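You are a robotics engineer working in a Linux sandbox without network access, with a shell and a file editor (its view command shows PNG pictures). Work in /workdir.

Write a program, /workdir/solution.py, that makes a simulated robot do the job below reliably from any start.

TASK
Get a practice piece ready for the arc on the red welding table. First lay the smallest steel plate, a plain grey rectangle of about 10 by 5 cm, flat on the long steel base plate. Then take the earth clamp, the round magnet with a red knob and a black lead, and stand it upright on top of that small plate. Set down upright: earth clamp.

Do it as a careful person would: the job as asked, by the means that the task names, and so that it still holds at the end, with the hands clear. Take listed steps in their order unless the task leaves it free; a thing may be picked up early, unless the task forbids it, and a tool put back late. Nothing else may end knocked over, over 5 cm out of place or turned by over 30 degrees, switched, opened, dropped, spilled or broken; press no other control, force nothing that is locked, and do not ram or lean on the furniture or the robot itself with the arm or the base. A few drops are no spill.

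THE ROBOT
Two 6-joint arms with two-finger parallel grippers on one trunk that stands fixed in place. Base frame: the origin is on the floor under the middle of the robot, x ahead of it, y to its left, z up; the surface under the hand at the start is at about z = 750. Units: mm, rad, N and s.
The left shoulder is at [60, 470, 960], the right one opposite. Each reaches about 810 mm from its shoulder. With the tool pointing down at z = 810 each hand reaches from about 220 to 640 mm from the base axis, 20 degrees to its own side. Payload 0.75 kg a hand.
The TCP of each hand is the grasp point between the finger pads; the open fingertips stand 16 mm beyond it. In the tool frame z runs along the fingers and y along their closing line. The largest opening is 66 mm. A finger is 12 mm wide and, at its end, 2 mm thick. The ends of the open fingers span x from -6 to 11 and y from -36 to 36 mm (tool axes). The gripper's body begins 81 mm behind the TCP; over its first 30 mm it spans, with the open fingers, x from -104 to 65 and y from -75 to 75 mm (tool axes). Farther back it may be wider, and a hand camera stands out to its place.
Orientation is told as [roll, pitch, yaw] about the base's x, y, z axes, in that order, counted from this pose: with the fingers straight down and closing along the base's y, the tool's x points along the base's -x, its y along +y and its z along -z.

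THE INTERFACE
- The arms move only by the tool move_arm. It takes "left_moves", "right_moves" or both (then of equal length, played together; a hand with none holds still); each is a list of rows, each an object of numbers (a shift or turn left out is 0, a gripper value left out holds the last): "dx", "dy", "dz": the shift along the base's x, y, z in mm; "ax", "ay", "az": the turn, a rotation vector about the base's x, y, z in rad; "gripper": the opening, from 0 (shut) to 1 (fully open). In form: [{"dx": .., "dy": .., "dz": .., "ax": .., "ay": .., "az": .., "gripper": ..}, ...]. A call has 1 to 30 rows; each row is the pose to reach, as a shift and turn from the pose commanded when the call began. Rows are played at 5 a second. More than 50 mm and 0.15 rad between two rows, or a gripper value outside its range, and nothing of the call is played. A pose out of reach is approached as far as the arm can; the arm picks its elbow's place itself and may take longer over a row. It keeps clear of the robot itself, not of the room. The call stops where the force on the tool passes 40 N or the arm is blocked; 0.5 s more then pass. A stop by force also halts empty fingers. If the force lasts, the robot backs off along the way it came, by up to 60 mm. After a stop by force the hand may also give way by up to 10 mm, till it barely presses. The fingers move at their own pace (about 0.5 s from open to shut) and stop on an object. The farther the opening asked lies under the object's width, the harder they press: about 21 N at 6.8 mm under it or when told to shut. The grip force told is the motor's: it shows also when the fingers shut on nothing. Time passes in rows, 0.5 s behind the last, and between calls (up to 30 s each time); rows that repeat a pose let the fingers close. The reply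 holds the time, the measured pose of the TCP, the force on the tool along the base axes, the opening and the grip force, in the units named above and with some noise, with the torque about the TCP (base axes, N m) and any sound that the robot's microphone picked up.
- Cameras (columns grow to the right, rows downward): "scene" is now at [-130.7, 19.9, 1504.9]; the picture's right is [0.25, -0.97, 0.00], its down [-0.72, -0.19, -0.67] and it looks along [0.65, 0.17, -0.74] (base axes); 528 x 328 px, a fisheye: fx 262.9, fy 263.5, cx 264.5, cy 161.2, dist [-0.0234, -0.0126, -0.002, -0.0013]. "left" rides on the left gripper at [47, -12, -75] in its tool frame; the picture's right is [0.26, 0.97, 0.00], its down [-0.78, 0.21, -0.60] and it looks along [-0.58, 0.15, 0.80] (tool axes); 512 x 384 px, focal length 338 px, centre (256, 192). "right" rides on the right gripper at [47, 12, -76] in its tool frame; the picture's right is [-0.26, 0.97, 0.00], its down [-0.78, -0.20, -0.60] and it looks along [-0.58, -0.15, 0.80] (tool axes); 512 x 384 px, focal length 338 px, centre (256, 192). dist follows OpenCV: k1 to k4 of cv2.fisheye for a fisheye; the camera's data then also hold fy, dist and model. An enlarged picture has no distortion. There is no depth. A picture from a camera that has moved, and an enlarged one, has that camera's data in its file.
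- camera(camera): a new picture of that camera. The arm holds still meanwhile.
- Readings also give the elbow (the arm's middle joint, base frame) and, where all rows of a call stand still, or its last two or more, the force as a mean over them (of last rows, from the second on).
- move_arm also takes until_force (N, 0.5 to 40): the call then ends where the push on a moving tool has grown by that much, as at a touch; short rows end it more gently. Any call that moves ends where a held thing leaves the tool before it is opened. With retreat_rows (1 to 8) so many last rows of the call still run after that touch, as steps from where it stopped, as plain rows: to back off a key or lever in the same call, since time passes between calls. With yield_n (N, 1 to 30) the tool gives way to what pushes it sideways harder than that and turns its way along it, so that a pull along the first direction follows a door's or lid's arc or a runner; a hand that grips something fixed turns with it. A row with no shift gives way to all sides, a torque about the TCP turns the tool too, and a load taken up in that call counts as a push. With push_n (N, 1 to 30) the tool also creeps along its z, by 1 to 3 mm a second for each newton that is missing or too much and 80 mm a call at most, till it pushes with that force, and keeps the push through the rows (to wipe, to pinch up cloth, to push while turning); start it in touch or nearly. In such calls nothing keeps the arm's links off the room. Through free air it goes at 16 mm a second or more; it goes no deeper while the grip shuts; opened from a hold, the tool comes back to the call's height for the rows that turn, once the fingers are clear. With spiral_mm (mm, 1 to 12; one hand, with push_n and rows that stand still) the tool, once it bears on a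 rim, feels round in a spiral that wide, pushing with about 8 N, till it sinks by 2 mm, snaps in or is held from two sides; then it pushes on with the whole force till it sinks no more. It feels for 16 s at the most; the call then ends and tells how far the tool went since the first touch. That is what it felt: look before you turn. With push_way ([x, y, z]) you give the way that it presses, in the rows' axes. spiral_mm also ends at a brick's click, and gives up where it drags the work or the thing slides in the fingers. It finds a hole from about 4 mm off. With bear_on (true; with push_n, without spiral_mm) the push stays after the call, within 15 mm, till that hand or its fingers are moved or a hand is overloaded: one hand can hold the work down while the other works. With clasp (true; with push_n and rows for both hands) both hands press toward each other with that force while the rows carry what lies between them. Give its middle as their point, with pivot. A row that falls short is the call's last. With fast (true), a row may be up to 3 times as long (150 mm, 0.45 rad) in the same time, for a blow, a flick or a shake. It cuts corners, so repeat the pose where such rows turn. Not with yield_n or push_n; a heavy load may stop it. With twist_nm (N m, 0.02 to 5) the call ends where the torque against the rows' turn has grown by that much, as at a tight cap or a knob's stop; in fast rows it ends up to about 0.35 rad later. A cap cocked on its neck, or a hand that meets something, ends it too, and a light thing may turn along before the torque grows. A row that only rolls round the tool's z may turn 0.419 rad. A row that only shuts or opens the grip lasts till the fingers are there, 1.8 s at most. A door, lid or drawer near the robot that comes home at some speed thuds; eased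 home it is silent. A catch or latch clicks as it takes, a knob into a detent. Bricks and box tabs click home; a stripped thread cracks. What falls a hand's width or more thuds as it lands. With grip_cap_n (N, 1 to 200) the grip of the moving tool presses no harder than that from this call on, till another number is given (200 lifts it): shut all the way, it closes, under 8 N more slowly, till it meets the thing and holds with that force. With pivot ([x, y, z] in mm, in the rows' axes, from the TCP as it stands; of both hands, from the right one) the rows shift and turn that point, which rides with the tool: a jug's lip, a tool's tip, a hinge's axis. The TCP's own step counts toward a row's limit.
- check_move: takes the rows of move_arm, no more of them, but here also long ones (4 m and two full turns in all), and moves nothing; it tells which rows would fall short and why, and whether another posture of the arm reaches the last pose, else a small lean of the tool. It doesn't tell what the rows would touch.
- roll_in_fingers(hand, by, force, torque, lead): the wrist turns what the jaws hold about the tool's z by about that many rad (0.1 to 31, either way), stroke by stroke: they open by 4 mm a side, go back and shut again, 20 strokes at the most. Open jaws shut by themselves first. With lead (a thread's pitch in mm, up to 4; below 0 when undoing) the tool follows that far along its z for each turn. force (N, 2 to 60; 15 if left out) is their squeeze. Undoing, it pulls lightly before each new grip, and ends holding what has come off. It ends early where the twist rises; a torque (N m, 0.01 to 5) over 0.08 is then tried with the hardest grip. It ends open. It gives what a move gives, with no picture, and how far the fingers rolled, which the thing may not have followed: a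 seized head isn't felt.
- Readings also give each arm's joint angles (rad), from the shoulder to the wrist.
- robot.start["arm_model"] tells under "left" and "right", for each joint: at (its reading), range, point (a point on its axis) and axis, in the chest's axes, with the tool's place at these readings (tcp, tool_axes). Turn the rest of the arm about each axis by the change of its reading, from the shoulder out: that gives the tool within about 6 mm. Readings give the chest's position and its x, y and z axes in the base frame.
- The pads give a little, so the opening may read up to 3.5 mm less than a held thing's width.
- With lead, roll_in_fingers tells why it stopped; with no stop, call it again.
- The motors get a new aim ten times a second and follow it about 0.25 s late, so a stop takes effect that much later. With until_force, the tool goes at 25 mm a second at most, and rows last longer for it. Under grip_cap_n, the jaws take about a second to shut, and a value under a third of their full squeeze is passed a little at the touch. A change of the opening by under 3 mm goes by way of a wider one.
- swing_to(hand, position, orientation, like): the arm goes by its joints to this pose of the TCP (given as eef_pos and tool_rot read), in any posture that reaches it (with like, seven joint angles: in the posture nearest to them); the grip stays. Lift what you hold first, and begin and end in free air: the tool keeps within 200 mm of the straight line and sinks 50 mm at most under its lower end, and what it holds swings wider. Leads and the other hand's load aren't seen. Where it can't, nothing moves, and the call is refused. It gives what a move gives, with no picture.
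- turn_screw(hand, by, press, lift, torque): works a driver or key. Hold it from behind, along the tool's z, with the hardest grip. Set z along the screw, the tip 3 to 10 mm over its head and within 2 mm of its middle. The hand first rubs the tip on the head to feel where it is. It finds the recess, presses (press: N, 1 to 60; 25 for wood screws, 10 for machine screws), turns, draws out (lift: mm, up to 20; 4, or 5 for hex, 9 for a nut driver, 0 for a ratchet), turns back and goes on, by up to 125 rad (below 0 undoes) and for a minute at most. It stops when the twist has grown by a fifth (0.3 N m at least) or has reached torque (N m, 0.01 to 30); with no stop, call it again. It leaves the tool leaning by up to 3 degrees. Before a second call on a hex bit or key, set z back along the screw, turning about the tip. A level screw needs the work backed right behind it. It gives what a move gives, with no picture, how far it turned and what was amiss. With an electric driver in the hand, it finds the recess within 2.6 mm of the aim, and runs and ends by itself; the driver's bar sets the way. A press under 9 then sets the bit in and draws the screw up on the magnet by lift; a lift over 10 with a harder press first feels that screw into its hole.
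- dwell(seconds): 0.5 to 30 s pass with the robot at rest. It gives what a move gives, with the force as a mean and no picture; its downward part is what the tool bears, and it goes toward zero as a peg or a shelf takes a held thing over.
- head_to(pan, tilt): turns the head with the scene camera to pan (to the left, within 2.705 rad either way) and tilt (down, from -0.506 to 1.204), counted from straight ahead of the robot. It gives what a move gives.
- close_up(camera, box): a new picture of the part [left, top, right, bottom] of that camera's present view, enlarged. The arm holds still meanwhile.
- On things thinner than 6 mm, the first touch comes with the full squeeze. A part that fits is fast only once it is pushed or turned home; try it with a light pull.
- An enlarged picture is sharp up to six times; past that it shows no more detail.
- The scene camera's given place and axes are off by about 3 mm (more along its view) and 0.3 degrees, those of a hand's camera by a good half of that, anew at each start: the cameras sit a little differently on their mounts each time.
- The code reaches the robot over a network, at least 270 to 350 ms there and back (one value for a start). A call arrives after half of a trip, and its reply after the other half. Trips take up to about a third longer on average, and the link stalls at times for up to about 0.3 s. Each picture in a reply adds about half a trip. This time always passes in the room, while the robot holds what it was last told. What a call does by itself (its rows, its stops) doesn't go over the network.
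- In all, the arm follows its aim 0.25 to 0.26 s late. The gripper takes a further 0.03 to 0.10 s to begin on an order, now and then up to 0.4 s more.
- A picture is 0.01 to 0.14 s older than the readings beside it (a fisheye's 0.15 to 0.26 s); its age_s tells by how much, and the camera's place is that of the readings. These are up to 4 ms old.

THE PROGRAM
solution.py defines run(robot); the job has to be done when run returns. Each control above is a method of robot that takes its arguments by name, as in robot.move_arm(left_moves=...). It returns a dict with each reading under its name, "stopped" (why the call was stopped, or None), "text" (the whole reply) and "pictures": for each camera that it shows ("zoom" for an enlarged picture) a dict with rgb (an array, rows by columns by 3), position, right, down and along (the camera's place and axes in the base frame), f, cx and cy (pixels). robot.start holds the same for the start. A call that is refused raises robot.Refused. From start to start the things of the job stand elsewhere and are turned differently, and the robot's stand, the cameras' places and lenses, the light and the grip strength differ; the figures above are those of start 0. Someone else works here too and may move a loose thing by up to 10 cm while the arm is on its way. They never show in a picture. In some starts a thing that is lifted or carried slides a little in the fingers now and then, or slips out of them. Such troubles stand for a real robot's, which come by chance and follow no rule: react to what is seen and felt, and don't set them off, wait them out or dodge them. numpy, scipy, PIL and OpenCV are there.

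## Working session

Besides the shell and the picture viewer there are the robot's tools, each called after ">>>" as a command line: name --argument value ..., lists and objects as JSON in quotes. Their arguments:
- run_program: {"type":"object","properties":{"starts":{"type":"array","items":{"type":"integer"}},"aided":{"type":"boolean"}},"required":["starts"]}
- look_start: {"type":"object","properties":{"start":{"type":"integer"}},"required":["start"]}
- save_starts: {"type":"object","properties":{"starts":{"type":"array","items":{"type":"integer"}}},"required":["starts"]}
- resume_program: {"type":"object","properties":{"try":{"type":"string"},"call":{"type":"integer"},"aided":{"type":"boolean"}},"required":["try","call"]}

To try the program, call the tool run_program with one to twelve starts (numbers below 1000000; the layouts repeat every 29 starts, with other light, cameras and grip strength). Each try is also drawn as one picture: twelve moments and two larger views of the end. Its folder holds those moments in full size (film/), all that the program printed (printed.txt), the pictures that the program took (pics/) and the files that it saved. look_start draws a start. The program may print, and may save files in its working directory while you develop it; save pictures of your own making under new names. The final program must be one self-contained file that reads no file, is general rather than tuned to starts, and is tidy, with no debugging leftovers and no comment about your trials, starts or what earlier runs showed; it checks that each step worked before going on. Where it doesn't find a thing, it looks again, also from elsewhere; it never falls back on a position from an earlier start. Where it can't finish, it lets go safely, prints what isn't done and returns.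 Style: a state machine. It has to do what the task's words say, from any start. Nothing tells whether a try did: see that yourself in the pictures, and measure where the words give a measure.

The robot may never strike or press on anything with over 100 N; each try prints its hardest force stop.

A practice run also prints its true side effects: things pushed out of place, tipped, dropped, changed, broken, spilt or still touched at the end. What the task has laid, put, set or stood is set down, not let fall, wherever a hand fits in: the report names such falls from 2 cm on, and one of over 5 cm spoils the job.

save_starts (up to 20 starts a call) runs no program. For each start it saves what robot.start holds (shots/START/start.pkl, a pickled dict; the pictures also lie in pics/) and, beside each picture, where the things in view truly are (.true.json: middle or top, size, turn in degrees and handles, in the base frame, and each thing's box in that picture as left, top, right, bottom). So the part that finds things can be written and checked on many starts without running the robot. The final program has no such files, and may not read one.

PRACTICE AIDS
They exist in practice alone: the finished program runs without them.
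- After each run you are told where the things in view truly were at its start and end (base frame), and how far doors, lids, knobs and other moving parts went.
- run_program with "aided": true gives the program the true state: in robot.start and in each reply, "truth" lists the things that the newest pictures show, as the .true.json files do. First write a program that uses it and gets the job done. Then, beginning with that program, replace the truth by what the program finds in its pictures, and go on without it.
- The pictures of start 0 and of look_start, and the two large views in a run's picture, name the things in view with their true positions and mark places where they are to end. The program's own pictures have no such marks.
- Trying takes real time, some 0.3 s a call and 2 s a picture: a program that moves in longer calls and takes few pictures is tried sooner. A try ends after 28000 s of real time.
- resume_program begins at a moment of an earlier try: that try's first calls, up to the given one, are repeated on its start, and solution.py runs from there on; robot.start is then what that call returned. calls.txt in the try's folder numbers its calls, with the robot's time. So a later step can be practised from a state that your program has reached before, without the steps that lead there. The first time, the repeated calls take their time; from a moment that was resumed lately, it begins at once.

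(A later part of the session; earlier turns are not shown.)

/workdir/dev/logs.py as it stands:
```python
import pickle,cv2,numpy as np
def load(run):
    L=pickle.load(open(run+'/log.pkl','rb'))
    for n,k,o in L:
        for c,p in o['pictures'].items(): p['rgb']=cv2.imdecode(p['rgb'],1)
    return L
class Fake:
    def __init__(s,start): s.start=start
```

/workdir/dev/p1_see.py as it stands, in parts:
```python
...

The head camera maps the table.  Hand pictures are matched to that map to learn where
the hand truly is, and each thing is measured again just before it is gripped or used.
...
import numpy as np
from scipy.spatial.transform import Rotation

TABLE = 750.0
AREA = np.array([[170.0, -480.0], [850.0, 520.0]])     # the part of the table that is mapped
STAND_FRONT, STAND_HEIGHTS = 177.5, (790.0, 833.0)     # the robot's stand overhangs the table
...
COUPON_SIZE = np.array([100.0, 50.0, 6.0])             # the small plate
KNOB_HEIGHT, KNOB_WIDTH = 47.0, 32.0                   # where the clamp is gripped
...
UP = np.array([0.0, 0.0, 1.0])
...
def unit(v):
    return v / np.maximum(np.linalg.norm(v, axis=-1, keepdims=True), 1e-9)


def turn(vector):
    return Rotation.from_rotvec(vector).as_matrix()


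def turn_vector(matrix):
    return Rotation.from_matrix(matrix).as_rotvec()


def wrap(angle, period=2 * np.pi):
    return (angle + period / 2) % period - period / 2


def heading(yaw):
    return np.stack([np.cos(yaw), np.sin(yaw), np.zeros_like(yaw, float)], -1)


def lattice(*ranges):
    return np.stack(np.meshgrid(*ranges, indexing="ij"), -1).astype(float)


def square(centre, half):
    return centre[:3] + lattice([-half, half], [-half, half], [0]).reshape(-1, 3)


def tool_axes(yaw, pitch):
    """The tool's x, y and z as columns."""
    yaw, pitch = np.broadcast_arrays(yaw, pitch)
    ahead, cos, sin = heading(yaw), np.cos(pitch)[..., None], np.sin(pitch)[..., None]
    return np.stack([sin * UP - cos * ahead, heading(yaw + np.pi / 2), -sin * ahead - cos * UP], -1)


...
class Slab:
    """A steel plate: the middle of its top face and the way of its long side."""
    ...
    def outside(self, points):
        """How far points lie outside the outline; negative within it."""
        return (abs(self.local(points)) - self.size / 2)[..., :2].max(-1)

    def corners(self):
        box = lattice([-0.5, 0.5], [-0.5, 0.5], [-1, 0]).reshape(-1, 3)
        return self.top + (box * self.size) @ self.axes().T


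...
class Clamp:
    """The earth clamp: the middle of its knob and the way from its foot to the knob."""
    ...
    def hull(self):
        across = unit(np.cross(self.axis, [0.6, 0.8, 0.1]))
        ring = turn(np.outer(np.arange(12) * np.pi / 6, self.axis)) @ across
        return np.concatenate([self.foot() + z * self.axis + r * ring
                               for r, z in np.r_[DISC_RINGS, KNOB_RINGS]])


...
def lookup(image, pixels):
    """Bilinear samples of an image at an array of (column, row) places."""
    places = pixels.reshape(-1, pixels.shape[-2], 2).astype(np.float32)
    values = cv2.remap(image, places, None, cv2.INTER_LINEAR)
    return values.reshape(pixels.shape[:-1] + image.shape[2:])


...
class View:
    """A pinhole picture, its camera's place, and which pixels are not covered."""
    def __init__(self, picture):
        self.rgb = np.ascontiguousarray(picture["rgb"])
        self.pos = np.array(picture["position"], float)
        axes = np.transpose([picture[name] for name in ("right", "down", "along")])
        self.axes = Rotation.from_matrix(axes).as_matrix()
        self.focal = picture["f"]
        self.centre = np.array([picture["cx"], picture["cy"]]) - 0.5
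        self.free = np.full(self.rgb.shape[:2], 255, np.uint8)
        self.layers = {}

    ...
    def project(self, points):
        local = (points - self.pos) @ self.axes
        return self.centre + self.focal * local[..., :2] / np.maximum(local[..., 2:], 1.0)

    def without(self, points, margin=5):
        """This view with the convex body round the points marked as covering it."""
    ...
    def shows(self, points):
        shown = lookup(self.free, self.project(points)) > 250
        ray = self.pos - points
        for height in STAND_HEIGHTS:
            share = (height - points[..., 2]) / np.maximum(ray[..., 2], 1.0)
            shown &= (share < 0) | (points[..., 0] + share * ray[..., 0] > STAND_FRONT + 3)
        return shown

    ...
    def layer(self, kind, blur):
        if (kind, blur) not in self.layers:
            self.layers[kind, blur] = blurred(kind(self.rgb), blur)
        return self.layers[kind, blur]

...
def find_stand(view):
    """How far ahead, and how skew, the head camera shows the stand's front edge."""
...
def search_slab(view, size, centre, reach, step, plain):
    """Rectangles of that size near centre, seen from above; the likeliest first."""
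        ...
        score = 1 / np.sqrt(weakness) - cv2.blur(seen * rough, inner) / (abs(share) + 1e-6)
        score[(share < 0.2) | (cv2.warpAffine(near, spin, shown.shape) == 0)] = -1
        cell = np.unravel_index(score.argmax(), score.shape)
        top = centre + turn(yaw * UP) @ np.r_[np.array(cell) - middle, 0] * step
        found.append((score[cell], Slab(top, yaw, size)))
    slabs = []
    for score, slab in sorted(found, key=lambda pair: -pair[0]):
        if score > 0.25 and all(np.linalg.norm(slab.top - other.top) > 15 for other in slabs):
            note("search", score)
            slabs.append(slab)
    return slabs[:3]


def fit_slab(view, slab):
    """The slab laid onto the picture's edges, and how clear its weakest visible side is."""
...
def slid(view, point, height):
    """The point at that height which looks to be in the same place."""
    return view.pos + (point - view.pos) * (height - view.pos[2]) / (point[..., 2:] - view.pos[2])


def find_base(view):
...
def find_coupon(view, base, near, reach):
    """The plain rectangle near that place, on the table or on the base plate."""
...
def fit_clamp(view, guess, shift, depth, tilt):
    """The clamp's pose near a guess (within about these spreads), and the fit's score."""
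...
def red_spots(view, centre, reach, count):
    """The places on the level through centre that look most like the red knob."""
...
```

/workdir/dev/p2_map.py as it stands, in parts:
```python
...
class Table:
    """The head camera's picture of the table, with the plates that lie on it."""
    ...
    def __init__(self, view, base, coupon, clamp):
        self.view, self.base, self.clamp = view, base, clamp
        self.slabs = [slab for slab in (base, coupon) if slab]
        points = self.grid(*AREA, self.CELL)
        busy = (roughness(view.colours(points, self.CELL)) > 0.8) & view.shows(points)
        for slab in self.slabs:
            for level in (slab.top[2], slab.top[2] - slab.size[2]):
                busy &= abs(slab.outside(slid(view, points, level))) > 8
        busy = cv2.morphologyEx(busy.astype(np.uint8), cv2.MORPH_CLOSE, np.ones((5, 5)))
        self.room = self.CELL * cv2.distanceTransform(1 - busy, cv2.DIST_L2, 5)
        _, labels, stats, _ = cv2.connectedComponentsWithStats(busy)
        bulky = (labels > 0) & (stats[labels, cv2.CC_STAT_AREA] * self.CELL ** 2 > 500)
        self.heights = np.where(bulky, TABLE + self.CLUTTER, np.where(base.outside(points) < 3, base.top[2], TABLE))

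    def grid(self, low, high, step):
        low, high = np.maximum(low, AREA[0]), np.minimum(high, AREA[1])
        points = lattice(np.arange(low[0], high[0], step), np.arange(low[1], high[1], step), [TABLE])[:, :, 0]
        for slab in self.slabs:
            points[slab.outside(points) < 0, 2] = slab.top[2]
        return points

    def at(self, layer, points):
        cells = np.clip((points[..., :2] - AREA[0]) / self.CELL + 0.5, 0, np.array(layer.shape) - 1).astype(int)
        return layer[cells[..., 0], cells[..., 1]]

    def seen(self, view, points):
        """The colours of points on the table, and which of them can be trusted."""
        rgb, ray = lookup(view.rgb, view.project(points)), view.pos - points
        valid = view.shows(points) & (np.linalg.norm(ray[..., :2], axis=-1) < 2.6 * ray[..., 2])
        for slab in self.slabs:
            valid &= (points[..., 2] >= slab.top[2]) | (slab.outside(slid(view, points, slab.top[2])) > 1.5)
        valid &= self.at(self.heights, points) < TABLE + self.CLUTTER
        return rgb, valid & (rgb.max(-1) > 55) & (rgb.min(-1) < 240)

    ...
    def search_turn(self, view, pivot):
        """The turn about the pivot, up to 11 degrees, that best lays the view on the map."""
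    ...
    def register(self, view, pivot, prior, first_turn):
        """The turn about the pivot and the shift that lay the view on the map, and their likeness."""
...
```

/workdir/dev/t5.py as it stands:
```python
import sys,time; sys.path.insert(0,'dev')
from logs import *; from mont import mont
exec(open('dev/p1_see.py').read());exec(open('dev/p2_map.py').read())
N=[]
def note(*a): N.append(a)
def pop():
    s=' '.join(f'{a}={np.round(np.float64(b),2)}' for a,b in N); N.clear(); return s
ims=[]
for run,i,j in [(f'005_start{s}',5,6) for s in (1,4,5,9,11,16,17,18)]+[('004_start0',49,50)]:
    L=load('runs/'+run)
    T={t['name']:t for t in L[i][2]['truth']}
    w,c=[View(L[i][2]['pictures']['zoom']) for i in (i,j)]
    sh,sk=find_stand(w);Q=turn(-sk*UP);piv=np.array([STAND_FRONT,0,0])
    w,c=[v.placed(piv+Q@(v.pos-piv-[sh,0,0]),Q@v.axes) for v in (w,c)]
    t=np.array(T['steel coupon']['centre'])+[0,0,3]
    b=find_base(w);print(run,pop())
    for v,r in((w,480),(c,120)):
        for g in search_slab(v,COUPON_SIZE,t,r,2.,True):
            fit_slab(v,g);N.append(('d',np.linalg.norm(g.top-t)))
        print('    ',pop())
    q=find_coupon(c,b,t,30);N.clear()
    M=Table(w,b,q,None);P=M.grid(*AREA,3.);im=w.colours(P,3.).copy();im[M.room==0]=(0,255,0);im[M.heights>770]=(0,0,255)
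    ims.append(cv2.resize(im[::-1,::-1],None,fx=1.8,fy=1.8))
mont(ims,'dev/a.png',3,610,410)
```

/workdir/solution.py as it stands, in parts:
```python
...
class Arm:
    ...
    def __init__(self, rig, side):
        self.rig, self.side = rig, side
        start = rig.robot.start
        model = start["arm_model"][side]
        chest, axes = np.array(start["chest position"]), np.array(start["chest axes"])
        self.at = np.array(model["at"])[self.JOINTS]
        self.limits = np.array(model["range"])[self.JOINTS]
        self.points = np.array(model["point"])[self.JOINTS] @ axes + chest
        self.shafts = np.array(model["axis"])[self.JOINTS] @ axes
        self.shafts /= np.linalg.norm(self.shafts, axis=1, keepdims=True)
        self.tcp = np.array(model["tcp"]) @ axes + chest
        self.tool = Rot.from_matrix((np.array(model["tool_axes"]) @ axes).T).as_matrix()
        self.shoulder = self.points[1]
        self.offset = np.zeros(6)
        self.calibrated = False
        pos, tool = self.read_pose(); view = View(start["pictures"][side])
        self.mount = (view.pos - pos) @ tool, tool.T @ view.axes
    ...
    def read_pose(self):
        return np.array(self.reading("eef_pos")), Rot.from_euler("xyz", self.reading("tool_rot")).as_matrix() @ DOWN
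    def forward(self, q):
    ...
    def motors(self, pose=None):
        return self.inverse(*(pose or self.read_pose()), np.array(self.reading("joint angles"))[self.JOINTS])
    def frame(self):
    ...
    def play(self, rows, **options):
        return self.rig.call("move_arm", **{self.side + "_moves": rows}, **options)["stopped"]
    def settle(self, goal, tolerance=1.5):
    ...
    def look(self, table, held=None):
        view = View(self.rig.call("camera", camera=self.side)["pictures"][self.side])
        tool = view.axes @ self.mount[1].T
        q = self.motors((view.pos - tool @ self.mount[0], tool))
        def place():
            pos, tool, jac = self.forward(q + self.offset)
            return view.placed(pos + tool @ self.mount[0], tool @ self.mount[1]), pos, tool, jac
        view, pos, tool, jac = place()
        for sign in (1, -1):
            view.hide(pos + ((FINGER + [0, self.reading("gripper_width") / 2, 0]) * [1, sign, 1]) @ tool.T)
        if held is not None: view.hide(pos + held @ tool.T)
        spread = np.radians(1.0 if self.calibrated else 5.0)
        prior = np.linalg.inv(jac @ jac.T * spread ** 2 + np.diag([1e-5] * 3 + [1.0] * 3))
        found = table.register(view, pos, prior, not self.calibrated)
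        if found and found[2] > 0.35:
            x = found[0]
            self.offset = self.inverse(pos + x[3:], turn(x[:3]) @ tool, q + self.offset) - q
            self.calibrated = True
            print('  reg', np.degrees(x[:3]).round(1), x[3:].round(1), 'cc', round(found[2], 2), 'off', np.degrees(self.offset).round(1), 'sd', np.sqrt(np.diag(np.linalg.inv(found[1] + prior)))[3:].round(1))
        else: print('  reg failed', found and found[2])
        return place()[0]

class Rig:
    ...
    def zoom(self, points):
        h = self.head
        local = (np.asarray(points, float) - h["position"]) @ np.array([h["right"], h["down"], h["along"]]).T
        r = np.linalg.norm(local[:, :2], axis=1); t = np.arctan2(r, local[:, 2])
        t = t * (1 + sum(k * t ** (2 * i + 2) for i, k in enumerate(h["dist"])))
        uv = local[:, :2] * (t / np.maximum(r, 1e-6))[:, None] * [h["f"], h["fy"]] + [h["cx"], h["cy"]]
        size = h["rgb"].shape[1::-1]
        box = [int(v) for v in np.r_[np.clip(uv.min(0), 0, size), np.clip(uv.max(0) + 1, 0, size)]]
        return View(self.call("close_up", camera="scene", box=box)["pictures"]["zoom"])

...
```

View /workdir/dev/a.png

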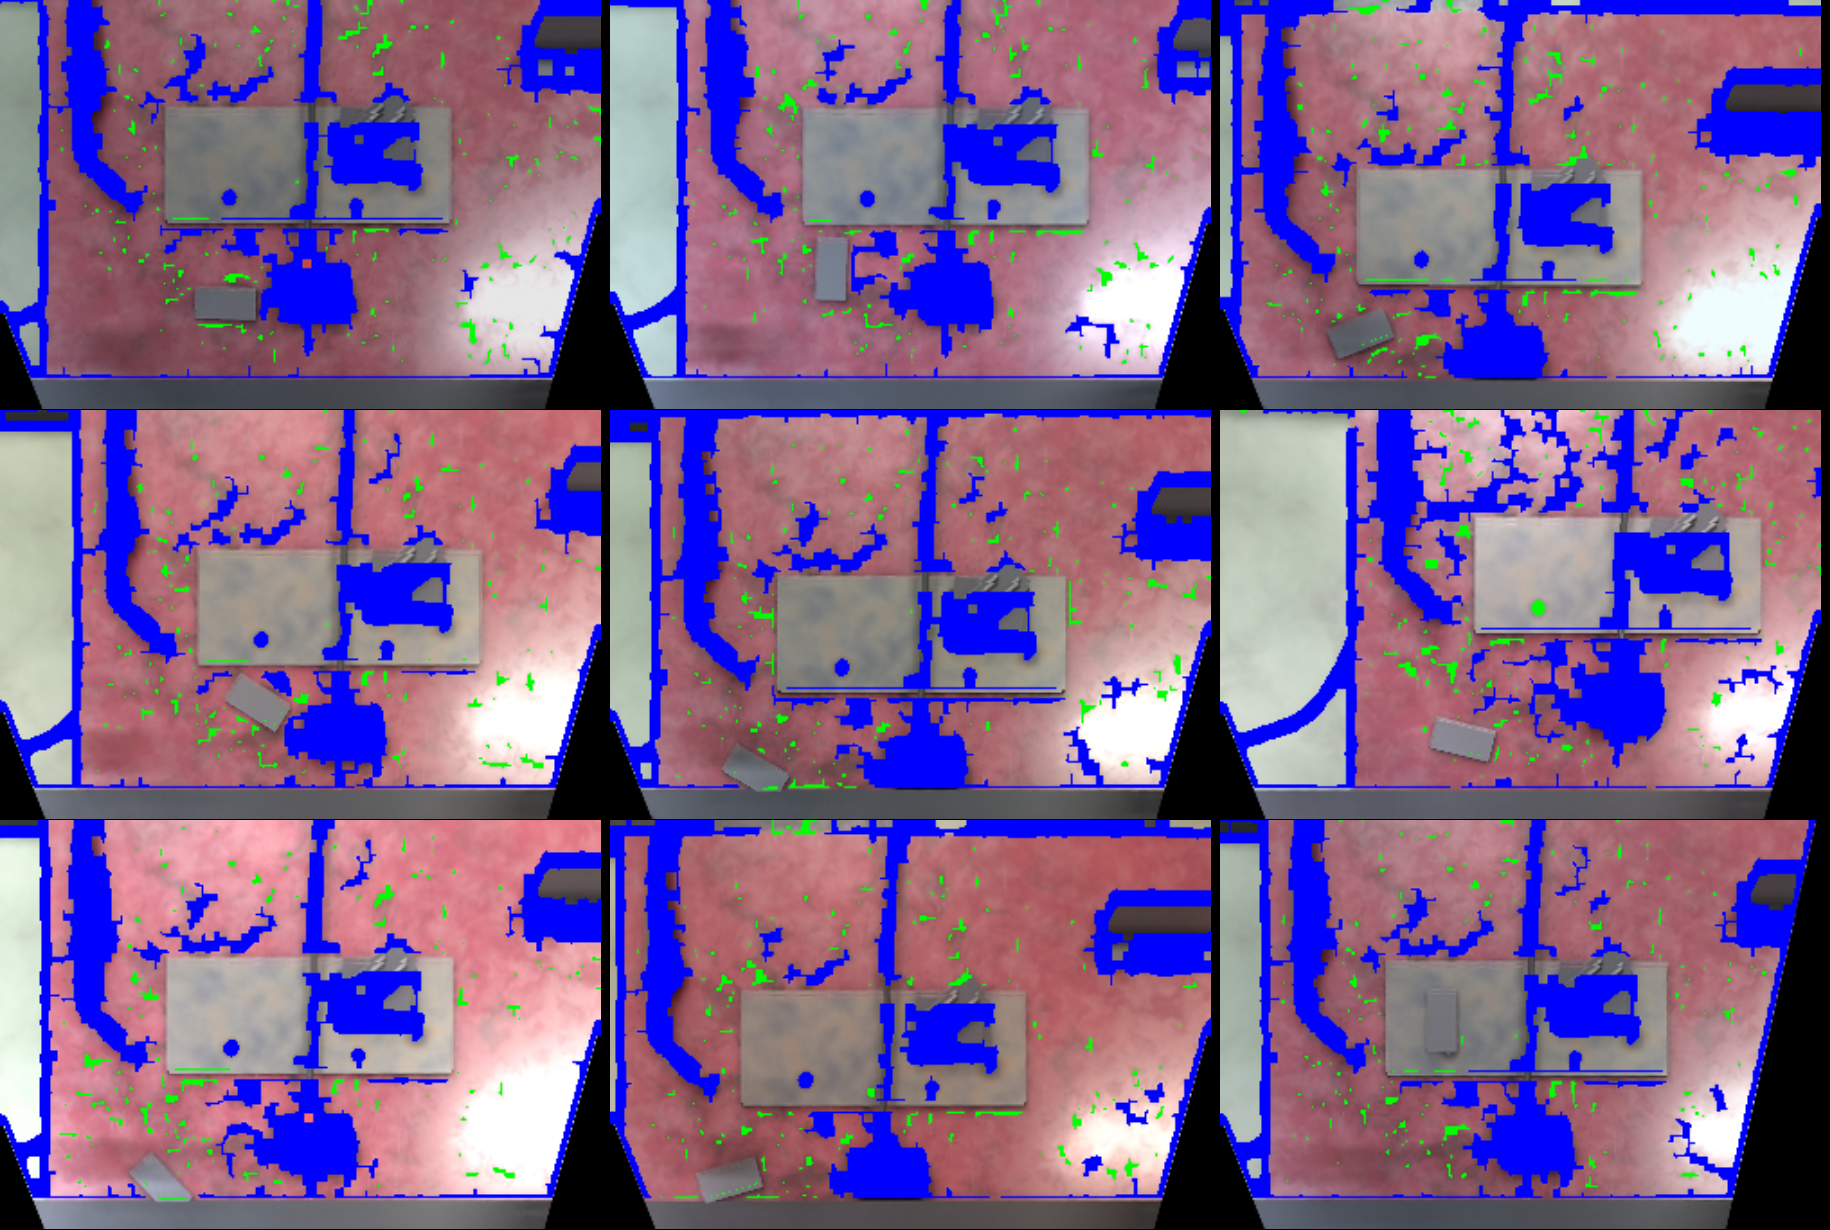

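```bash
cd /workdir; python3 - <<'E'
s=open('dev/p2_map.py').read()
i=s.index("        busy = (roughness");j=s.index("    def grid(")
s=s[:i]+'''        edges = np.linalg.norm(lookup(view.layer(edge_field, 0.3), view.project(points)), axis=-1)
        busy = (edges > 0.78) & view.shows(points - [6, 0, 0])
        for slab in self.slabs:
            for level in (slab.top[2], slab.top[2] - slab.size[2]):
                busy &= abs(slab.outside(slid(view, points, level))) > 7
        self.room = self.CELL * ndimage.distance_transform_edt(~busy)
        busy = ndimage.binary_fill_holes(ndimage.binary_closing(busy, np.ones((5, 5))))
        labels, _ = ndimage.label(ndimage.binary_opening(busy, np.ones((3, 3))))
        bulky = (labels > 0) & (np.bincount(labels.ravel())[labels] * self.CELL ** 2 > 700)
        self.heights = np.where(base.outside(points) < 3, base.top[2], TABLE)
        self.heights[bulky] = TABLE + self.CLUTTER

'''+s[j:]
open('dev/p2_map.py','w').write(s)
s=open('dev/p1_see.py').read()
s=s.replace("from scipy.spatial","from scipy import ndimage\nfrom scipy.spatial")
s=s.replace('''            note("search", score)\n''','')
open('dev/p1_see.py','w').write(s)
E
python3 dev/t5.py >/dev/null
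```

```text
(no output)
```

View /workdir/dev/a.png

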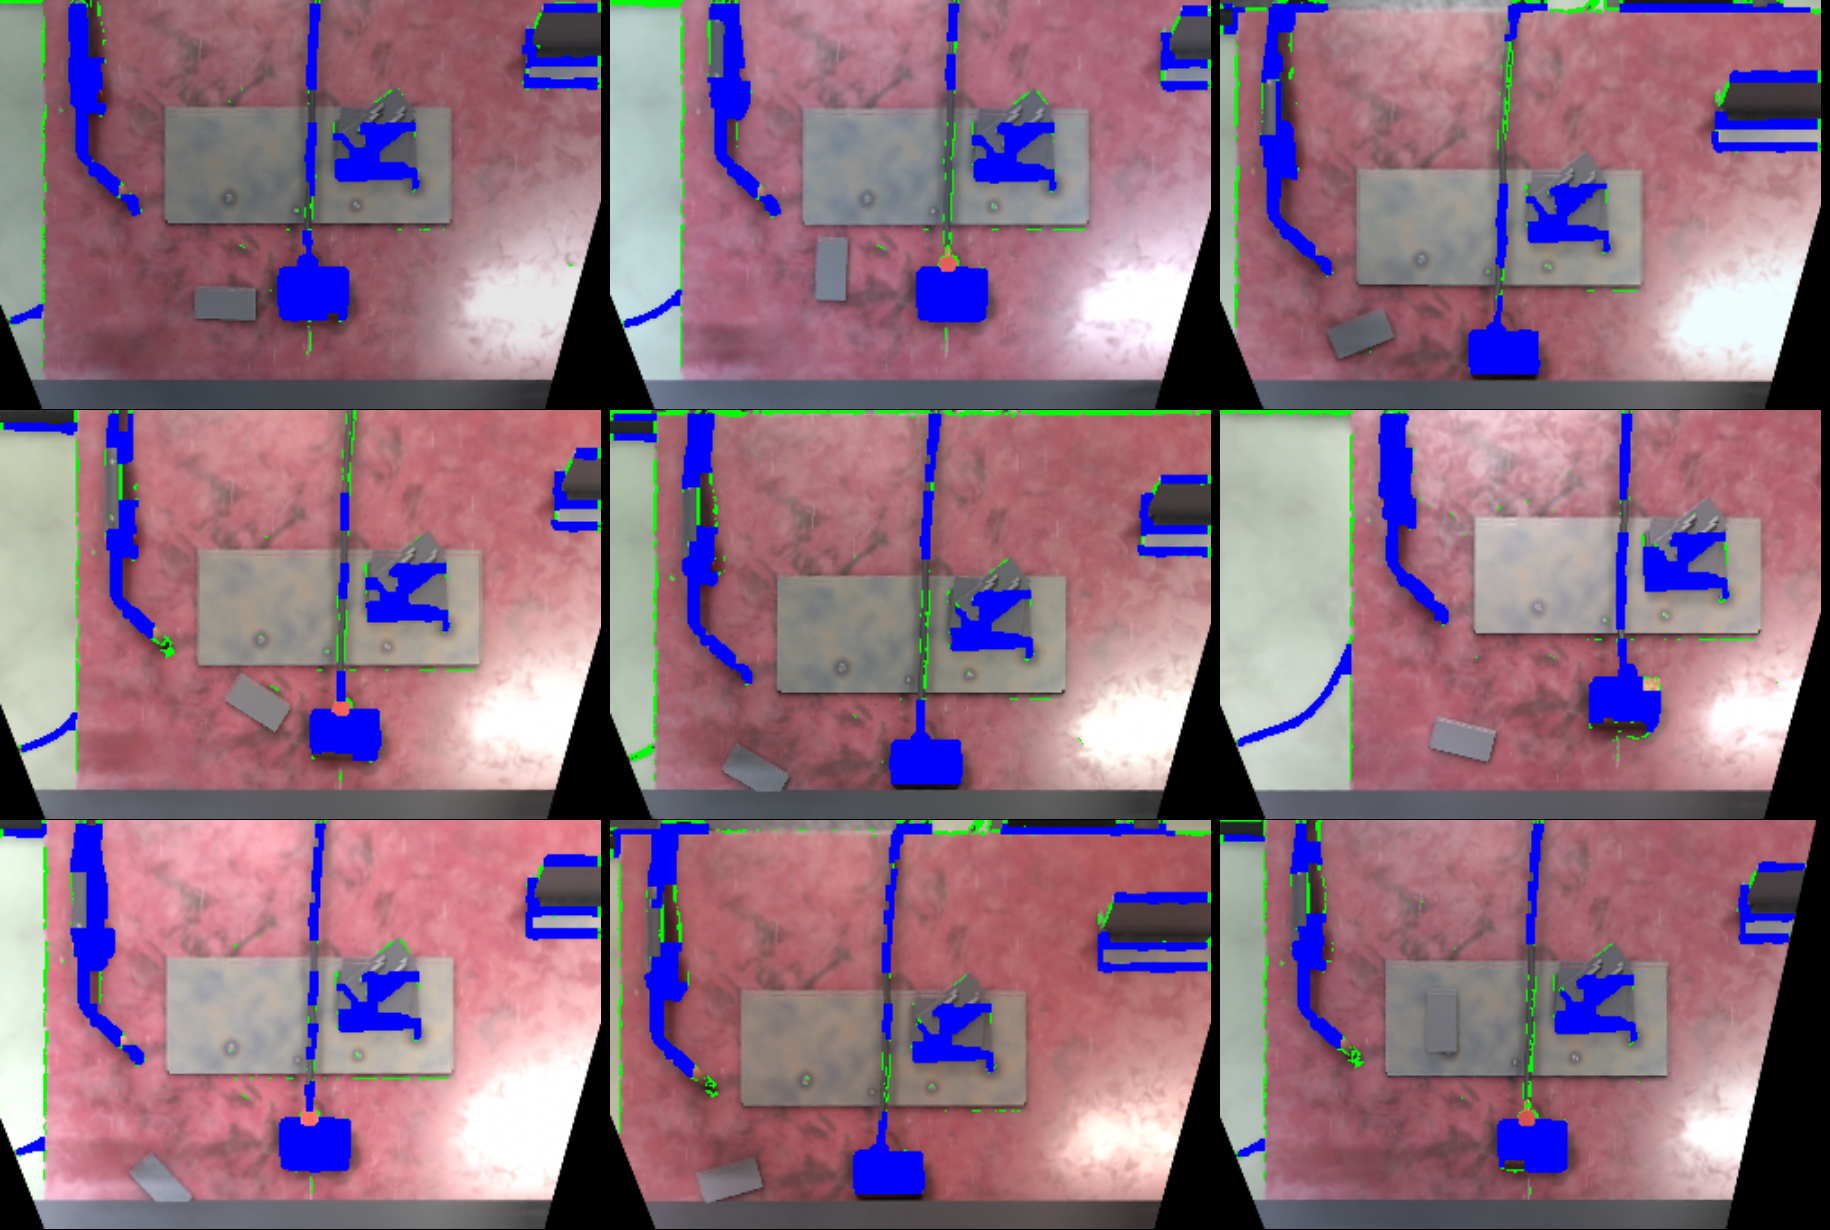

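```bash
cd /workdir; python3 - <<'E'
s=open('dev/p2_map.py').read()
i=s.index("        busy = (edges > 0.78)");j=s.index("    def grid(")
s=s[:i]+'''        busy = (edges > np.where(base.outside(points) < -12, 0.65, 0.75)) & view.shows(points - [6, 0, 0])
        for slab in self.slabs:
            for level in (slab.top[2], slab.top[2] - slab.size[2]):
                busy &= abs(slab.outside(slid(view, points, level))) > 9
        self.to_marks = self.CELL * ndimage.distance_transform_edt(~busy)
        busy = ndimage.binary_fill_holes(ndimage.binary_closing(busy, np.ones((5, 5))))
        labels, _ = ndimage.label(ndimage.binary_opening(busy, np.ones((3, 3))))
        bulky = (labels > 0) & (np.bincount(labels.ravel())[labels] * self.CELL ** 2 > 900)
        self.to_clutter = self.CELL * ndimage.distance_transform_edt(~bulky)

'''+s[j:]
s=s.replace("valid &= self.at(self.heights, points) < TABLE + self.CLUTTER","valid &= self.at(self.to_clutter, points) > 0")
s=s.replace('''    def seen(self''','''    def clearance(self, points, things):
        """The gap between each set of points and the nearest of the named things."""
        height, gap = points[..., 2], np.full(points.shape[:-1], 99.0)
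        if "clutter" in things:
            gap = np.minimum(gap, np.maximum(self.at(self.to_clutter, points), height - TABLE - self.CLUTTER))
        if "base" in things:
            gap = np.minimum(gap, np.maximum(self.base.outside(points), height - self.base.top[2]))
        if "stand" in things:
            under, over = STAND_HEIGHTS[0] - height, height - STAND_HEIGHTS[1]
            gap = np.minimum(gap, np.maximum(points[..., 0] - STAND_FRONT, np.maximum(under, over)))
        if "clamp" in things and self.clamp:
            away = points - self.clamp.knob
            gap = np.minimum(gap, np.maximum(np.linalg.norm(away[..., :2], axis=-1) - 24, away[..., 2] - 10))
        return gap.min(-1)

    def seen(self''')
open('dev/p2_map.py','w').write(s)
E
cat > dev/p3_arm.py <<'E'


# ---------------------------------------------------------------- the arms

class Setback(Exception):
    """A step did not work; the job goes on from a new look at the table."""


ARM_LENGTH, HAND_LENGTH = 606.0, 200.0     # shoulder to wrist when stretched, wrist to TCP
FINGER_TIP = 16.0


def finger_points(opening, sign, margin=0.0):
    """Points on one finger, in the tool frame."""
    tip = lattice([-8, 7], [0, 3], [FINGER_TIP]).reshape(-1, 3)
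    root = lattice([-23, 17], [0, 31 + margin], [-55]).reshape(-1, 3)
    return (np.linspace(tip, root, 6).reshape(-1, 3) + [0, opening / 2, 0]) * [1, sign, 1]


HAND_BODY = np.concatenate([lattice(np.linspace(-104, 65, 8), np.linspace(-75, 75, 7), [-81]).reshape(-1, 3),
                            lattice([32, 62], [-26, 0, 26], [-62]).reshape(-1, 3)])
OPEN_HAND = np.concatenate([finger_points(66, 1), finger_points(66, -1), HAND_BODY])


def placed(points, poses):
    """Points of the tool frame in the base frame, for each pose."""
    return poses[..., None, :3] + points @ np.swapaxes(tool_axes(poses[..., 3], poses[..., 4]), -1, -2)


def raised(pose, height):
    return pose + [0, 0, height, 0, 0]


class Arm:
    """One arm.  Its poses are true ones: the readings, corrected by the joints' offsets."""
    JOINTS = [0, 1, 3, 4, 5, 6]
    TRAVEL_HEIGHT = 930.0

    def __init__(self, rig, side):
        self.rig, self.side = rig, side
        start = rig.robot.start
        model, chest, axes = start["arm_model"][side], start["chest position"], np.array(start["chest axes"])
        self.home = np.array(model["at"])[self.JOINTS]
        self.pivots = np.array(model["point"])[self.JOINTS] @ axes + chest
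        self.shafts = unit(np.array(model["axis"])[self.JOINTS] @ axes)
        self.tcp = np.array(model["tcp"]) @ axes + chest
        self.tool = Rotation.from_matrix((np.array(model["tool_axes"]) @ axes).T).as_matrix()
        self.shoulder = self.pivots[1]
        self.offset = np.zeros(6)
        self.calibrated = False
        pos, tool = self.read_frame()
        camera = View(start["pictures"][side])
        self.camera_pos, self.camera_axes = (camera.pos - pos) @ tool, tool.T @ camera.axes

    def reading(self, name):
        return self.rig.readings[f"{self.side}_{name}"]

    def read_frame(self):
        lean = Rotation.from_euler("xyz", self.reading("tool_rot")).as_matrix()
        return np.array(self.reading("eef_pos")), lean @ tool_axes(0.0, 0.0)

    def forward(self, angles):
        """The TCP, the tool's axes and the Jacobian (turn, shift) at these joint angles."""
        spin, shift, shafts, pivots = np.eye(3), np.zeros(3), [], []
        for shaft, pivot, angle in zip(self.shafts, self.pivots, angles - self.home):
            shafts.append(spin @ shaft)
            pivots.append(spin @ pivot + shift)
            step = turn(shafts[-1] * angle)
            spin, shift = step @ spin, step @ (shift - pivots[-1]) + pivots[-1]
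        pos = spin @ self.tcp + shift
        return pos, spin @ self.tool, np.r_[np.transpose(shafts), np.cross(shafts, pos - pivots).T]

    def inverse(self, pos, tool, angles):
        scale = np.repeat([200.0, 1.0], 3)
        for _ in range(30):
            here, axes, jacobian = self.forward(angles)
            error = np.r_[turn_vector(tool @ axes.T), pos - here] * scale
            if np.linalg.norm(error) < 0.02:
                break
            jacobian = jacobian * scale[:, None]
            step = np.linalg.solve(jacobian.T @ jacobian + 25 * np.eye(6), jacobian.T @ error)
            angles = angles + np.clip(step, -0.3, 0.3)
        return angles

    def motors(self, pos, tool):
        return self.inverse(pos, tool, np.array(self.reading("joint angles"))[self.JOINTS])

    def frame(self):
        return self.forward(self.motors(*self.read_frame()) + self.offset)[:2]

    def bearing(self, points):
        return np.arctan2(points[..., 1] - self.shoulder[1], points[..., 0] - self.shoulder[0])

    def pose(self):
        pos, tool = self.frame()
        yaw = self.bearing(pos) + wrap(np.arctan2(-tool[0, 1], tool[1, 1]) - self.bearing(pos))
        return np.r_[pos, yaw, np.arctan2(-tool[:, 2] @ heading(yaw), -tool[2, 2])]

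    def strain(self, poses):
        """How awkward poses are: stretched out, the wrist straight or wound up, the tool leaning."""
        fingers = tool_axes(poses[..., 3], poses[..., 4])[..., 2]
        wrist = poses[..., :3] - HAND_LENGTH * fingers
        reach, bearing = np.linalg.norm(wrist - self.shoulder, axis=-1), self.bearing(wrist)
        slope = np.arcsin((wrist[..., 2] - self.shoulder[2]) / reach) - np.arccos(np.minimum(reach / ARM_LENGTH, 1))
        forearm = np.cos(slope)[..., None] * heading(bearing) + np.sin(slope)[..., None] * UP
        bend = np.arccos(np.clip((forearm * fingers).sum(-1), -1, 1))
        excess = np.stack([(reach - 570) / 8, (reach - 596) / 0.5, (0.45 - bend) / 0.08, (bend - 1.9) / 0.05,
                           (abs(poses[..., 3] - bearing) - 2.4) / 0.1])
        return (np.maximum(excess, 0) ** 2).sum(0) + 8 * abs(poses[..., 4])

    def play(self, rows):
        stopped = self.rig.call("move_arm", **{f"{self.side}_moves": rows})["stopped"]
        if stopped:
            raise Setback(f"the {self.side} arm {stopped}")

    def move(self, *goals, step=25.0):
        """Go through the goals on straight lines, in rows of step mm."""
        pos, tool = self.read_frame()
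        angles = self.motors(pos, tool) + self.offset
        here, frames = np.r_[self.pose(), np.arcsin(self.frame()[1][2, 1])], []
        for goal in goals:
            goal = np.r_[goal, 0.0]
            rows = max(np.linalg.norm((goal - here)[:3]) / step, np.linalg.norm((goal - here)[3:]) / 0.11, 1)
            for *point, yaw, pitch, roll in np.linspace(here, goal, int(np.ceil(rows)) + 1)[1:]:
                angles = self.inverse(np.array(point), turn(heading(yaw) * roll) @ tool_axes(yaw, pitch), angles)
                frames.append(self.forward(angles - self.offset)[:2])
            here = goal
        frames.append(frames[-1])
        while frames:
            part, frames = frames[:30], frames[30:]
            self.play([dict(zip(("dx", "dy", "dz", "ax", "ay", "az"),
                                np.r_[point - pos, turn_vector(axes @ tool.T)].tolist())) for point, axes in part])
            pos, tool = part[-1]

    def settle(self, goal, step=25.0, tolerance=1.5):
        """Move, then make up for what the soft joints fall short by."""
        for _ in range(5):
            pos, tool = self.frame()
            lean = np.linalg.norm(turn_vector(tool @ tool_axes(*goal[3:]).T))
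            if max(np.linalg.norm(pos - goal[:3]), 120 * lean) < tolerance:
                return
            self.move(goal, step=step)
            step = min(step, 8.0)
        if np.linalg.norm(self.pose()[:3] - goal[:3]) > 10 + tolerance:
            raise Setback(f"the {self.side} hand does not get to its place")

    def touch_down(self, pose, press=2):
        """Come down on the pose in small steps till the hand stays behind for press of them."""
        self.settle(raised(pose, 12), step=8, tolerance=2.0)
        self.move(raised(pose, 7), step=3)
        stalled = 0
        for _ in range(24):
            before = self.pose()[2]
            self.play([{"dz": -2.5}] * 2)
            above = self.pose()[2] - pose[2]
            stalled = stalled + 1 if before - self.pose()[2] < 0.7 else 0
            if (stalled >= press and above < 4.5) or (stalled and self.reading("force")[2] > 22):
                self.play([{"dz": 2.5 * stalled - 1}] * 2)
                note("touch", above, stalled)
                return above
            if above < -12:
                break
        raise Setback("nothing was felt under the hand")

    def grip(self, opening):
        self.play([{"gripper": opening}] * 4)

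    def holds(self, width):
        return abs(self.reading("gripper_width") - width) < 4

    def cover(self, view):
        """The view without what this hand hides."""
        pos, tool = self.frame()
        for sign in (1, -1):
            view = view.without(pos + finger_points(self.reading("gripper_width"), sign, 5) @ tool.T)
        return view

    def look(self, table, held=None):
        """A hand picture, put where the map says it was taken; this corrects the offsets."""
        picture = View(self.rig.call("camera", camera=self.side)["pictures"][self.side])
        tool = picture.axes @ self.camera_axes.T
        motors = self.motors(picture.pos - tool @ self.camera_pos, tool)

        def place(view):
            pos, tool, _ = self.forward(motors + self.offset)
            return view.placed(pos + tool @ self.camera_pos, tool @ self.camera_axes)

        pos, tool, jacobian = self.forward(motors + self.offset)
        view = self.cover(place(picture))
        ground = view if held is None else view.without(pos + held @ tool.T)
        spread = np.radians(0.8 if self.calibrated else 5.0)
        prior = np.linalg.inv(jacobian @ jacobian.T * spread ** 2 + np.diag(np.repeat([1e-5, 1.0], 3)))
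        first_turn = np.zeros(3) if self.calibrated else table.search_turn(ground, pos)
        change, likeness = table.register(ground, pos, prior, first_turn)
        if likeness > 0.35:
            self.offset = self.inverse(pos + change[3:], turn(change[:3]) @ tool, motors + self.offset) - motors
            self.calibrated = True
        note("reg", np.degrees(change[:3]), change[3:], likeness, np.degrees(self.offset))
        return place(view)

    def rise(self):
        pose = self.pose()
        if pose[2] < self.TRAVEL_HEIGHT - 40:
            back = -tool_axes(*pose[3:])[:, 2]
            self.move(pose + np.r_[back * (self.TRAVEL_HEIGHT - 10 - pose[2]) / back[2], 0, 0], step=14)

    def hover(self, table, pose):
        """Travel to high over the pose, and on the first visit find out where the hand is."""
        self.rise()
        outward = heading(self.bearing(pose))
        distance = (pose[:3] - self.shoulder) @ outward
        high = np.r_[(pose[:3] - outward * max(distance - 520, 0))[:2], self.TRAVEL_HEIGHT, pose[3], 0]
        for turned, shift in ((0.5, 0), (0, 50), (1, -40)):
            if self.calibrated:
                break
            self.move(np.r_[high[:3] + [shift, 0, 0], turned * self.bearing(pose), 0], step=40)
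            self.look(table)
        if not self.calibrated:
            raise Setback(f"the {self.side} hand's pictures don't match the table")
        self.move(high, step=40)

    def park(self):
        place = np.array([330.0, self.shoulder[1], 1000.0, 0.0, 0.0])
        if np.linalg.norm(self.pose()[:3] - place[:3]) > 60:
            self.rise()
            self.move(place, step=40)


class Rig:
    """The robot with its newest readings, and its head camera."""

    def __init__(self, robot):
        self.robot, self.readings = robot, dict(robot.start)
        self.arms = [Arm(self, side) for side in ("right", "left")]
        self.head, self.head_error = None, (0.0, 0.0)

    def call(self, control, **arguments):
        try:
            reply = getattr(self.robot, control)(**arguments)
        except self.robot.Refused as refusal:
            raise Setback(f"{control} was refused: {refusal}") from refusal
        self.readings.update(reply)
        return reply

    def aim_head(self, pan, tilt):
        """Turn the head, and true its camera up on the front edge of the robot's own stand."""
        self.call("head_to", pan=pan, tilt=tilt)
        self.call("dwell", seconds=0.5)
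        self.head, self.head_error = self.call("camera", camera="scene")["pictures"]["scene"], (0.0, 0.0)
        self.head_error = find_stand(self.overview())

    def overview(self):
        return self.zoom(lattice([215, 800], [-400, 0, 460], [TABLE]).reshape(-1, 3))

    def zoom(self, points):
        """An enlarged head picture that holds the points."""
        head = self.head
        local = (points - head["position"]) @ np.transpose([head["right"], head["down"], head["along"]])
        angle = np.arctan2(np.linalg.norm(local[:, :2], axis=1), local[:, 2])
        angle = angle * np.polyval(np.r_[head["dist"][::-1], 1], angle ** 2)
        pixels = unit(local[:, :2]) * angle[:, None] * [head["f"], head["fy"]] + [head["cx"], head["cy"]]
        box = np.clip([pixels.min(0), pixels.max(0) + 1], 0, head["rgb"].shape[1::-1])
        view = View(self.call("close_up", camera="scene", box=box.astype(int).ravel().tolist())["pictures"]["zoom"])
        ahead, skew = self.head_error
        edge, spin = np.array([STAND_FRONT, 0, 0]), turn(-skew * UP)
        return view.placed(edge + spin @ (view.pos - edge - [ahead, 0, 0]), spin @ view.axes)
E
cat >> dev/p1_see.py <<'E'


def find_clamp(view, near, reach, depth):
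    """The standing clamp whose knob looks to be near that place, give or take depth along the sight."""
    for spot in red_spots(view, near, reach, 1):
        score, clamp = fit_clamp(view, Clamp(spot, UP), 3.0, depth, 0.06)
        if score > 0.45:
            return clamp
    return None
E
cat > dev/p4_job.py <<'E'


# ---------------------------------------------------------------- planning

PITCHES = np.array([0.0, -0.1, -0.2, -0.3, -0.4, -0.5, -0.6, 0.15, 0.3])
LEAD_TURN = 0.35     # the clamp is turned this much toward its lead's slack


@dataclass
class Plan:
    """Which arm grips a thing in which pose, and the pose in which it sets it down."""
    arm: Arm
    pick: np.ndarray
    place: np.ndarray


def crowding(gap):
    return (np.maximum(10 - gap, 0) / 3) ** 2


def pack(points, yaw, pitch):
    return np.stack(np.broadcast_arrays(*np.moveaxis(points, -1, 0), yaw, pitch), -1)


def tips_on(point, yaw, pitch):
    """The pose whose fingertips stand on the level of the point, to both sides of it."""
    lift = 7.5 * abs(np.sin(pitch))[..., None] * UP
    return pack(point - FINGER_TIP * tool_axes(yaw, pitch)[..., 2] + lift, yaw, pitch)


def knob_over(point):
    return point + KNOB_HEIGHT * UP


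def clamp_options(arm, table, targets):
    """Ways to take the clamp to each of the targets: their costs, picks and places."""
    clamp = table.clamp
    yaw, pitch = lattice(np.arange(-1.6, 1.61, 0.2), PITCHES).reshape(-1, 2).T
    picks = pack(clamp.knob, yaw, pitch)
    swing = LEAD_TURN * np.clip((targets[..., 1:2] - clamp.knob[1]) / 120, -1, 1)
    places = pack(knob_over(targets)[..., None, :], yaw + swing, pitch)
    costs = arm.strain(picks) + crowding(table.clearance(placed(OPEN_HAND, picks), ["stand"])) + yaw ** 2
    return costs + arm.strain(places), picks, places


def plan_clamp(arms, table, coupon):
    options = []
    for arm in arms:
        costs, picks, places = clamp_options(arm, table, coupon.top)
        best = costs.argmin()
        options.append((costs[best], Plan(arm, picks[best], places[best])))
    return min(options, key=lambda option: option[0])


def free_spots(arms, table):
    """Places for the small plate on the base plate: their middles, ways and costs."""
    base = table.base
    spots = base.top + lattice(np.arange(-200, 201, 10), np.arange(-60, 61, 10), [0]).reshape(-1, 3) @ base.axes().T
    across = wrap(base.yaw + np.pi / 2, np.pi)
    yaws = np.repeat(across + np.array([0, np.pi / 2, -np.pi / 2]), len(spots))
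    onward = np.min([clamp_options(arm, table, spots + COUPON_SIZE[2] * UP)[0].min(-1) for arm in arms], 0)
    onward += np.linalg.norm(spots - table.clamp.knob, axis=-1) / 60
    spots, costs = np.tile(spots, (3, 1)), np.tile(onward, 3) + 4 * abs(yaws - across)
    face = lattice(np.linspace(-50, 50, 11), np.linspace(-25, 25, 6), [0]).reshape(-1, 3)
    covered = placed(face, pack(spots, yaws, 0.0))
    margin, room = -base.outside(covered).max(-1), table.at(table.to_marks, covered).min(-1)
    costs += crowding(margin - 12) + crowding(room - 4) + 200 * ((margin < 8) | (room < 5))
    order = np.argsort(costs)[:250]
    return spots[order], yaws[order], costs[order]


def plan_coupon(arms, table, coupon):
    spots, spot_yaws, spot_costs = free_spots(arms, table)
    things = ["clutter", "stand", "clamp"] + ["base"] * int(table.base.outside(coupon.top) > 0)
    half_turns, along, aside = lattice([-1, 0, 1], [-12, -6, 0, 6, 12], [-4, 0, 4]).reshape(-1, 3).T
    options = []
    for arm in arms:
        bearing = arm.bearing(coupon.top)
        yaws = bearing + wrap(coupon.yaw - bearing, np.pi) + np.pi * half_turns
        grips = (coupon.top - COUPON_SIZE[2] * UP
                 + along[:, None] * heading(yaws) + aside[:, None] * heading(yaws + np.pi / 2))
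        for pitch in PITCHES[PITCHES > -0.45]:
            picks = tips_on(grips, yaws, pitch)
            pick_costs = (arm.strain(picks) + crowding(table.clearance(placed(OPEN_HAND, picks), things))
                          + 0.5 * (yaws - bearing / 3) ** 2 + (along / 9) ** 2 + abs(aside) / 4)
            pick = pick_costs.argmin()
            places = tips_on(spots + along[pick] * heading(spot_yaws), spot_yaws, pitch)
            place_costs = (spot_costs + arm.strain(places)
                           + crowding(table.clearance(placed(OPEN_HAND, places), ["clutter", "clamp"]) - 10))
            place = place_costs.argmin()
            options.append((pick_costs[pick] + place_costs[place], Plan(arm, picks[pick], places[place])))
    return min(options, key=lambda option: option[0])


def carrying_path(table, start, goal, load, things):
    """Poses from over start to over goal that keep the load low, yet clear of the things."""
    stretch = max(np.linalg.norm((goal - start)[:2]) / 15, abs(goal[3] - start[3]) / 0.12)
    path = np.linspace(start, goal, int(stretch) + 2)
    path[:, 2] = goal[2]
    lifts = np.arange(16, 120, 3.0)
    tries = path[:, None] + lifts[:, None] * [0, 0, 1, 0, 0]
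    clear = table.clearance(placed(load, tries), things) > 11
    path[:, 2] += ndimage.maximum_filter1d(lifts[clear.argmax(-1)], 3)
    path[:2, 2] = np.maximum(path[:2, 2], start[2] + 12)
    return path


# ---------------------------------------------------------------- the job

class Job:
    """A state machine: each state is a method that does its step and returns the next."""
    SETBACKS_ALLOWED = 12

    def __init__(self, robot):
        self.rig = Rig(robot)
        self.table = self.coupon = self.clamp = self.plan = None
        self.held_width = None      # the width of what is in the hand
        self.held_clamp = None      # the clamp in the tool frame
        self.rounds = self.setbacks = 0
        self.open_steps = ["lay the small plate on the base plate", "stand the earth clamp on the small plate"]

    def run(self):
        state = self.survey
        while state:
            note("state", state.__name__)
            try:
                state = state()
            except Setback as setback:
                print(f"{state.__name__}: {setback}")
                self.setbacks += 1
                state = self.recover
        print("Not done: " + "; ".join(self.open_steps) if self.open_steps else "Done.")

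    # Looking

    def survey(self):
        """With the arms out of the way, find everything and choose the next step."""
        for arm in self.rig.arms:
            arm.park()
        if self.rig.head is None:
            self.rig.aim_head(0.05, 0.9)
        view = self.rig.overview()
        base = find_base(view)
        if base is None:
            raise Setback("the base plate is not seen")
        self.clamp = self.locate_clamp(view)
        self.coupon = self.locate_coupon(view, base)
        note("found", base, self.coupon, self.clamp)
        self.table = Table(view, base, self.coupon, self.clamp)
        if self.coupon is None or self.clamp is None:
            raise Setback("a thing is not seen")
        laid = base.outside(self.coupon.corners()).max() < -2
        stood = self.clamp_stands_on(self.coupon)
        self.open_steps = [step for step, done in (("lay the small plate on the base plate", laid),
                                                   ("stand the earth clamp on the small plate", laid and stood))
                           if not done]
        self.rounds += 1
        if not self.open_steps or self.rounds > self.SETBACKS_ALLOWED:
            return None
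        return self.reach_clamp if laid else self.reach_coupon

    def locate_clamp(self, overview):
        for spot in red_spots(overview, np.r_[AREA.mean(0), TABLE + 62], 520, 3):
            clamp = find_clamp(self.rig.zoom(square(spot - 15 * UP, 70)), spot, 25, depth=25)
            if clamp:
                return clamp
        return None

    def locate_coupon(self, overview, base):
        def uncovered(view):
            return view.without(self.clamp.hull()) if self.clamp else view

        centre = np.r_[AREA.mean(0), TABLE + 10]
        places = [slab.top for slab in search_slab(uncovered(overview), COUPON_SIZE, centre, 520, 2.0, plain=True)]
        for place in places:
            coupon = find_coupon(uncovered(self.rig.zoom(square(place, 90))), base, place, 30)
            if coupon:
                return coupon
        return None

    def clamp_stands_on(self, coupon):
        foot = slid(self.table.view, self.clamp.foot(), coupon.top[2])
        note("stands", coupon.local(foot), self.clamp.foot()[2], np.degrees(self.clamp.tilt()))
        return (coupon.outside(foot) < -15 and abs(self.clamp.foot()[2] - coupon.top[2]) < 14
                and self.clamp.tilt() < 0.13)

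    # The small plate

    def reach_coupon(self):
        """Come down over the small plate, measuring it again on the way."""
        cost, self.plan = plan_coupon(self.rig.arms, self.table, self.coupon)
        note("plan", cost, self.plan.arm.side, self.plan.pick, self.plan.place)
        if cost > 200:
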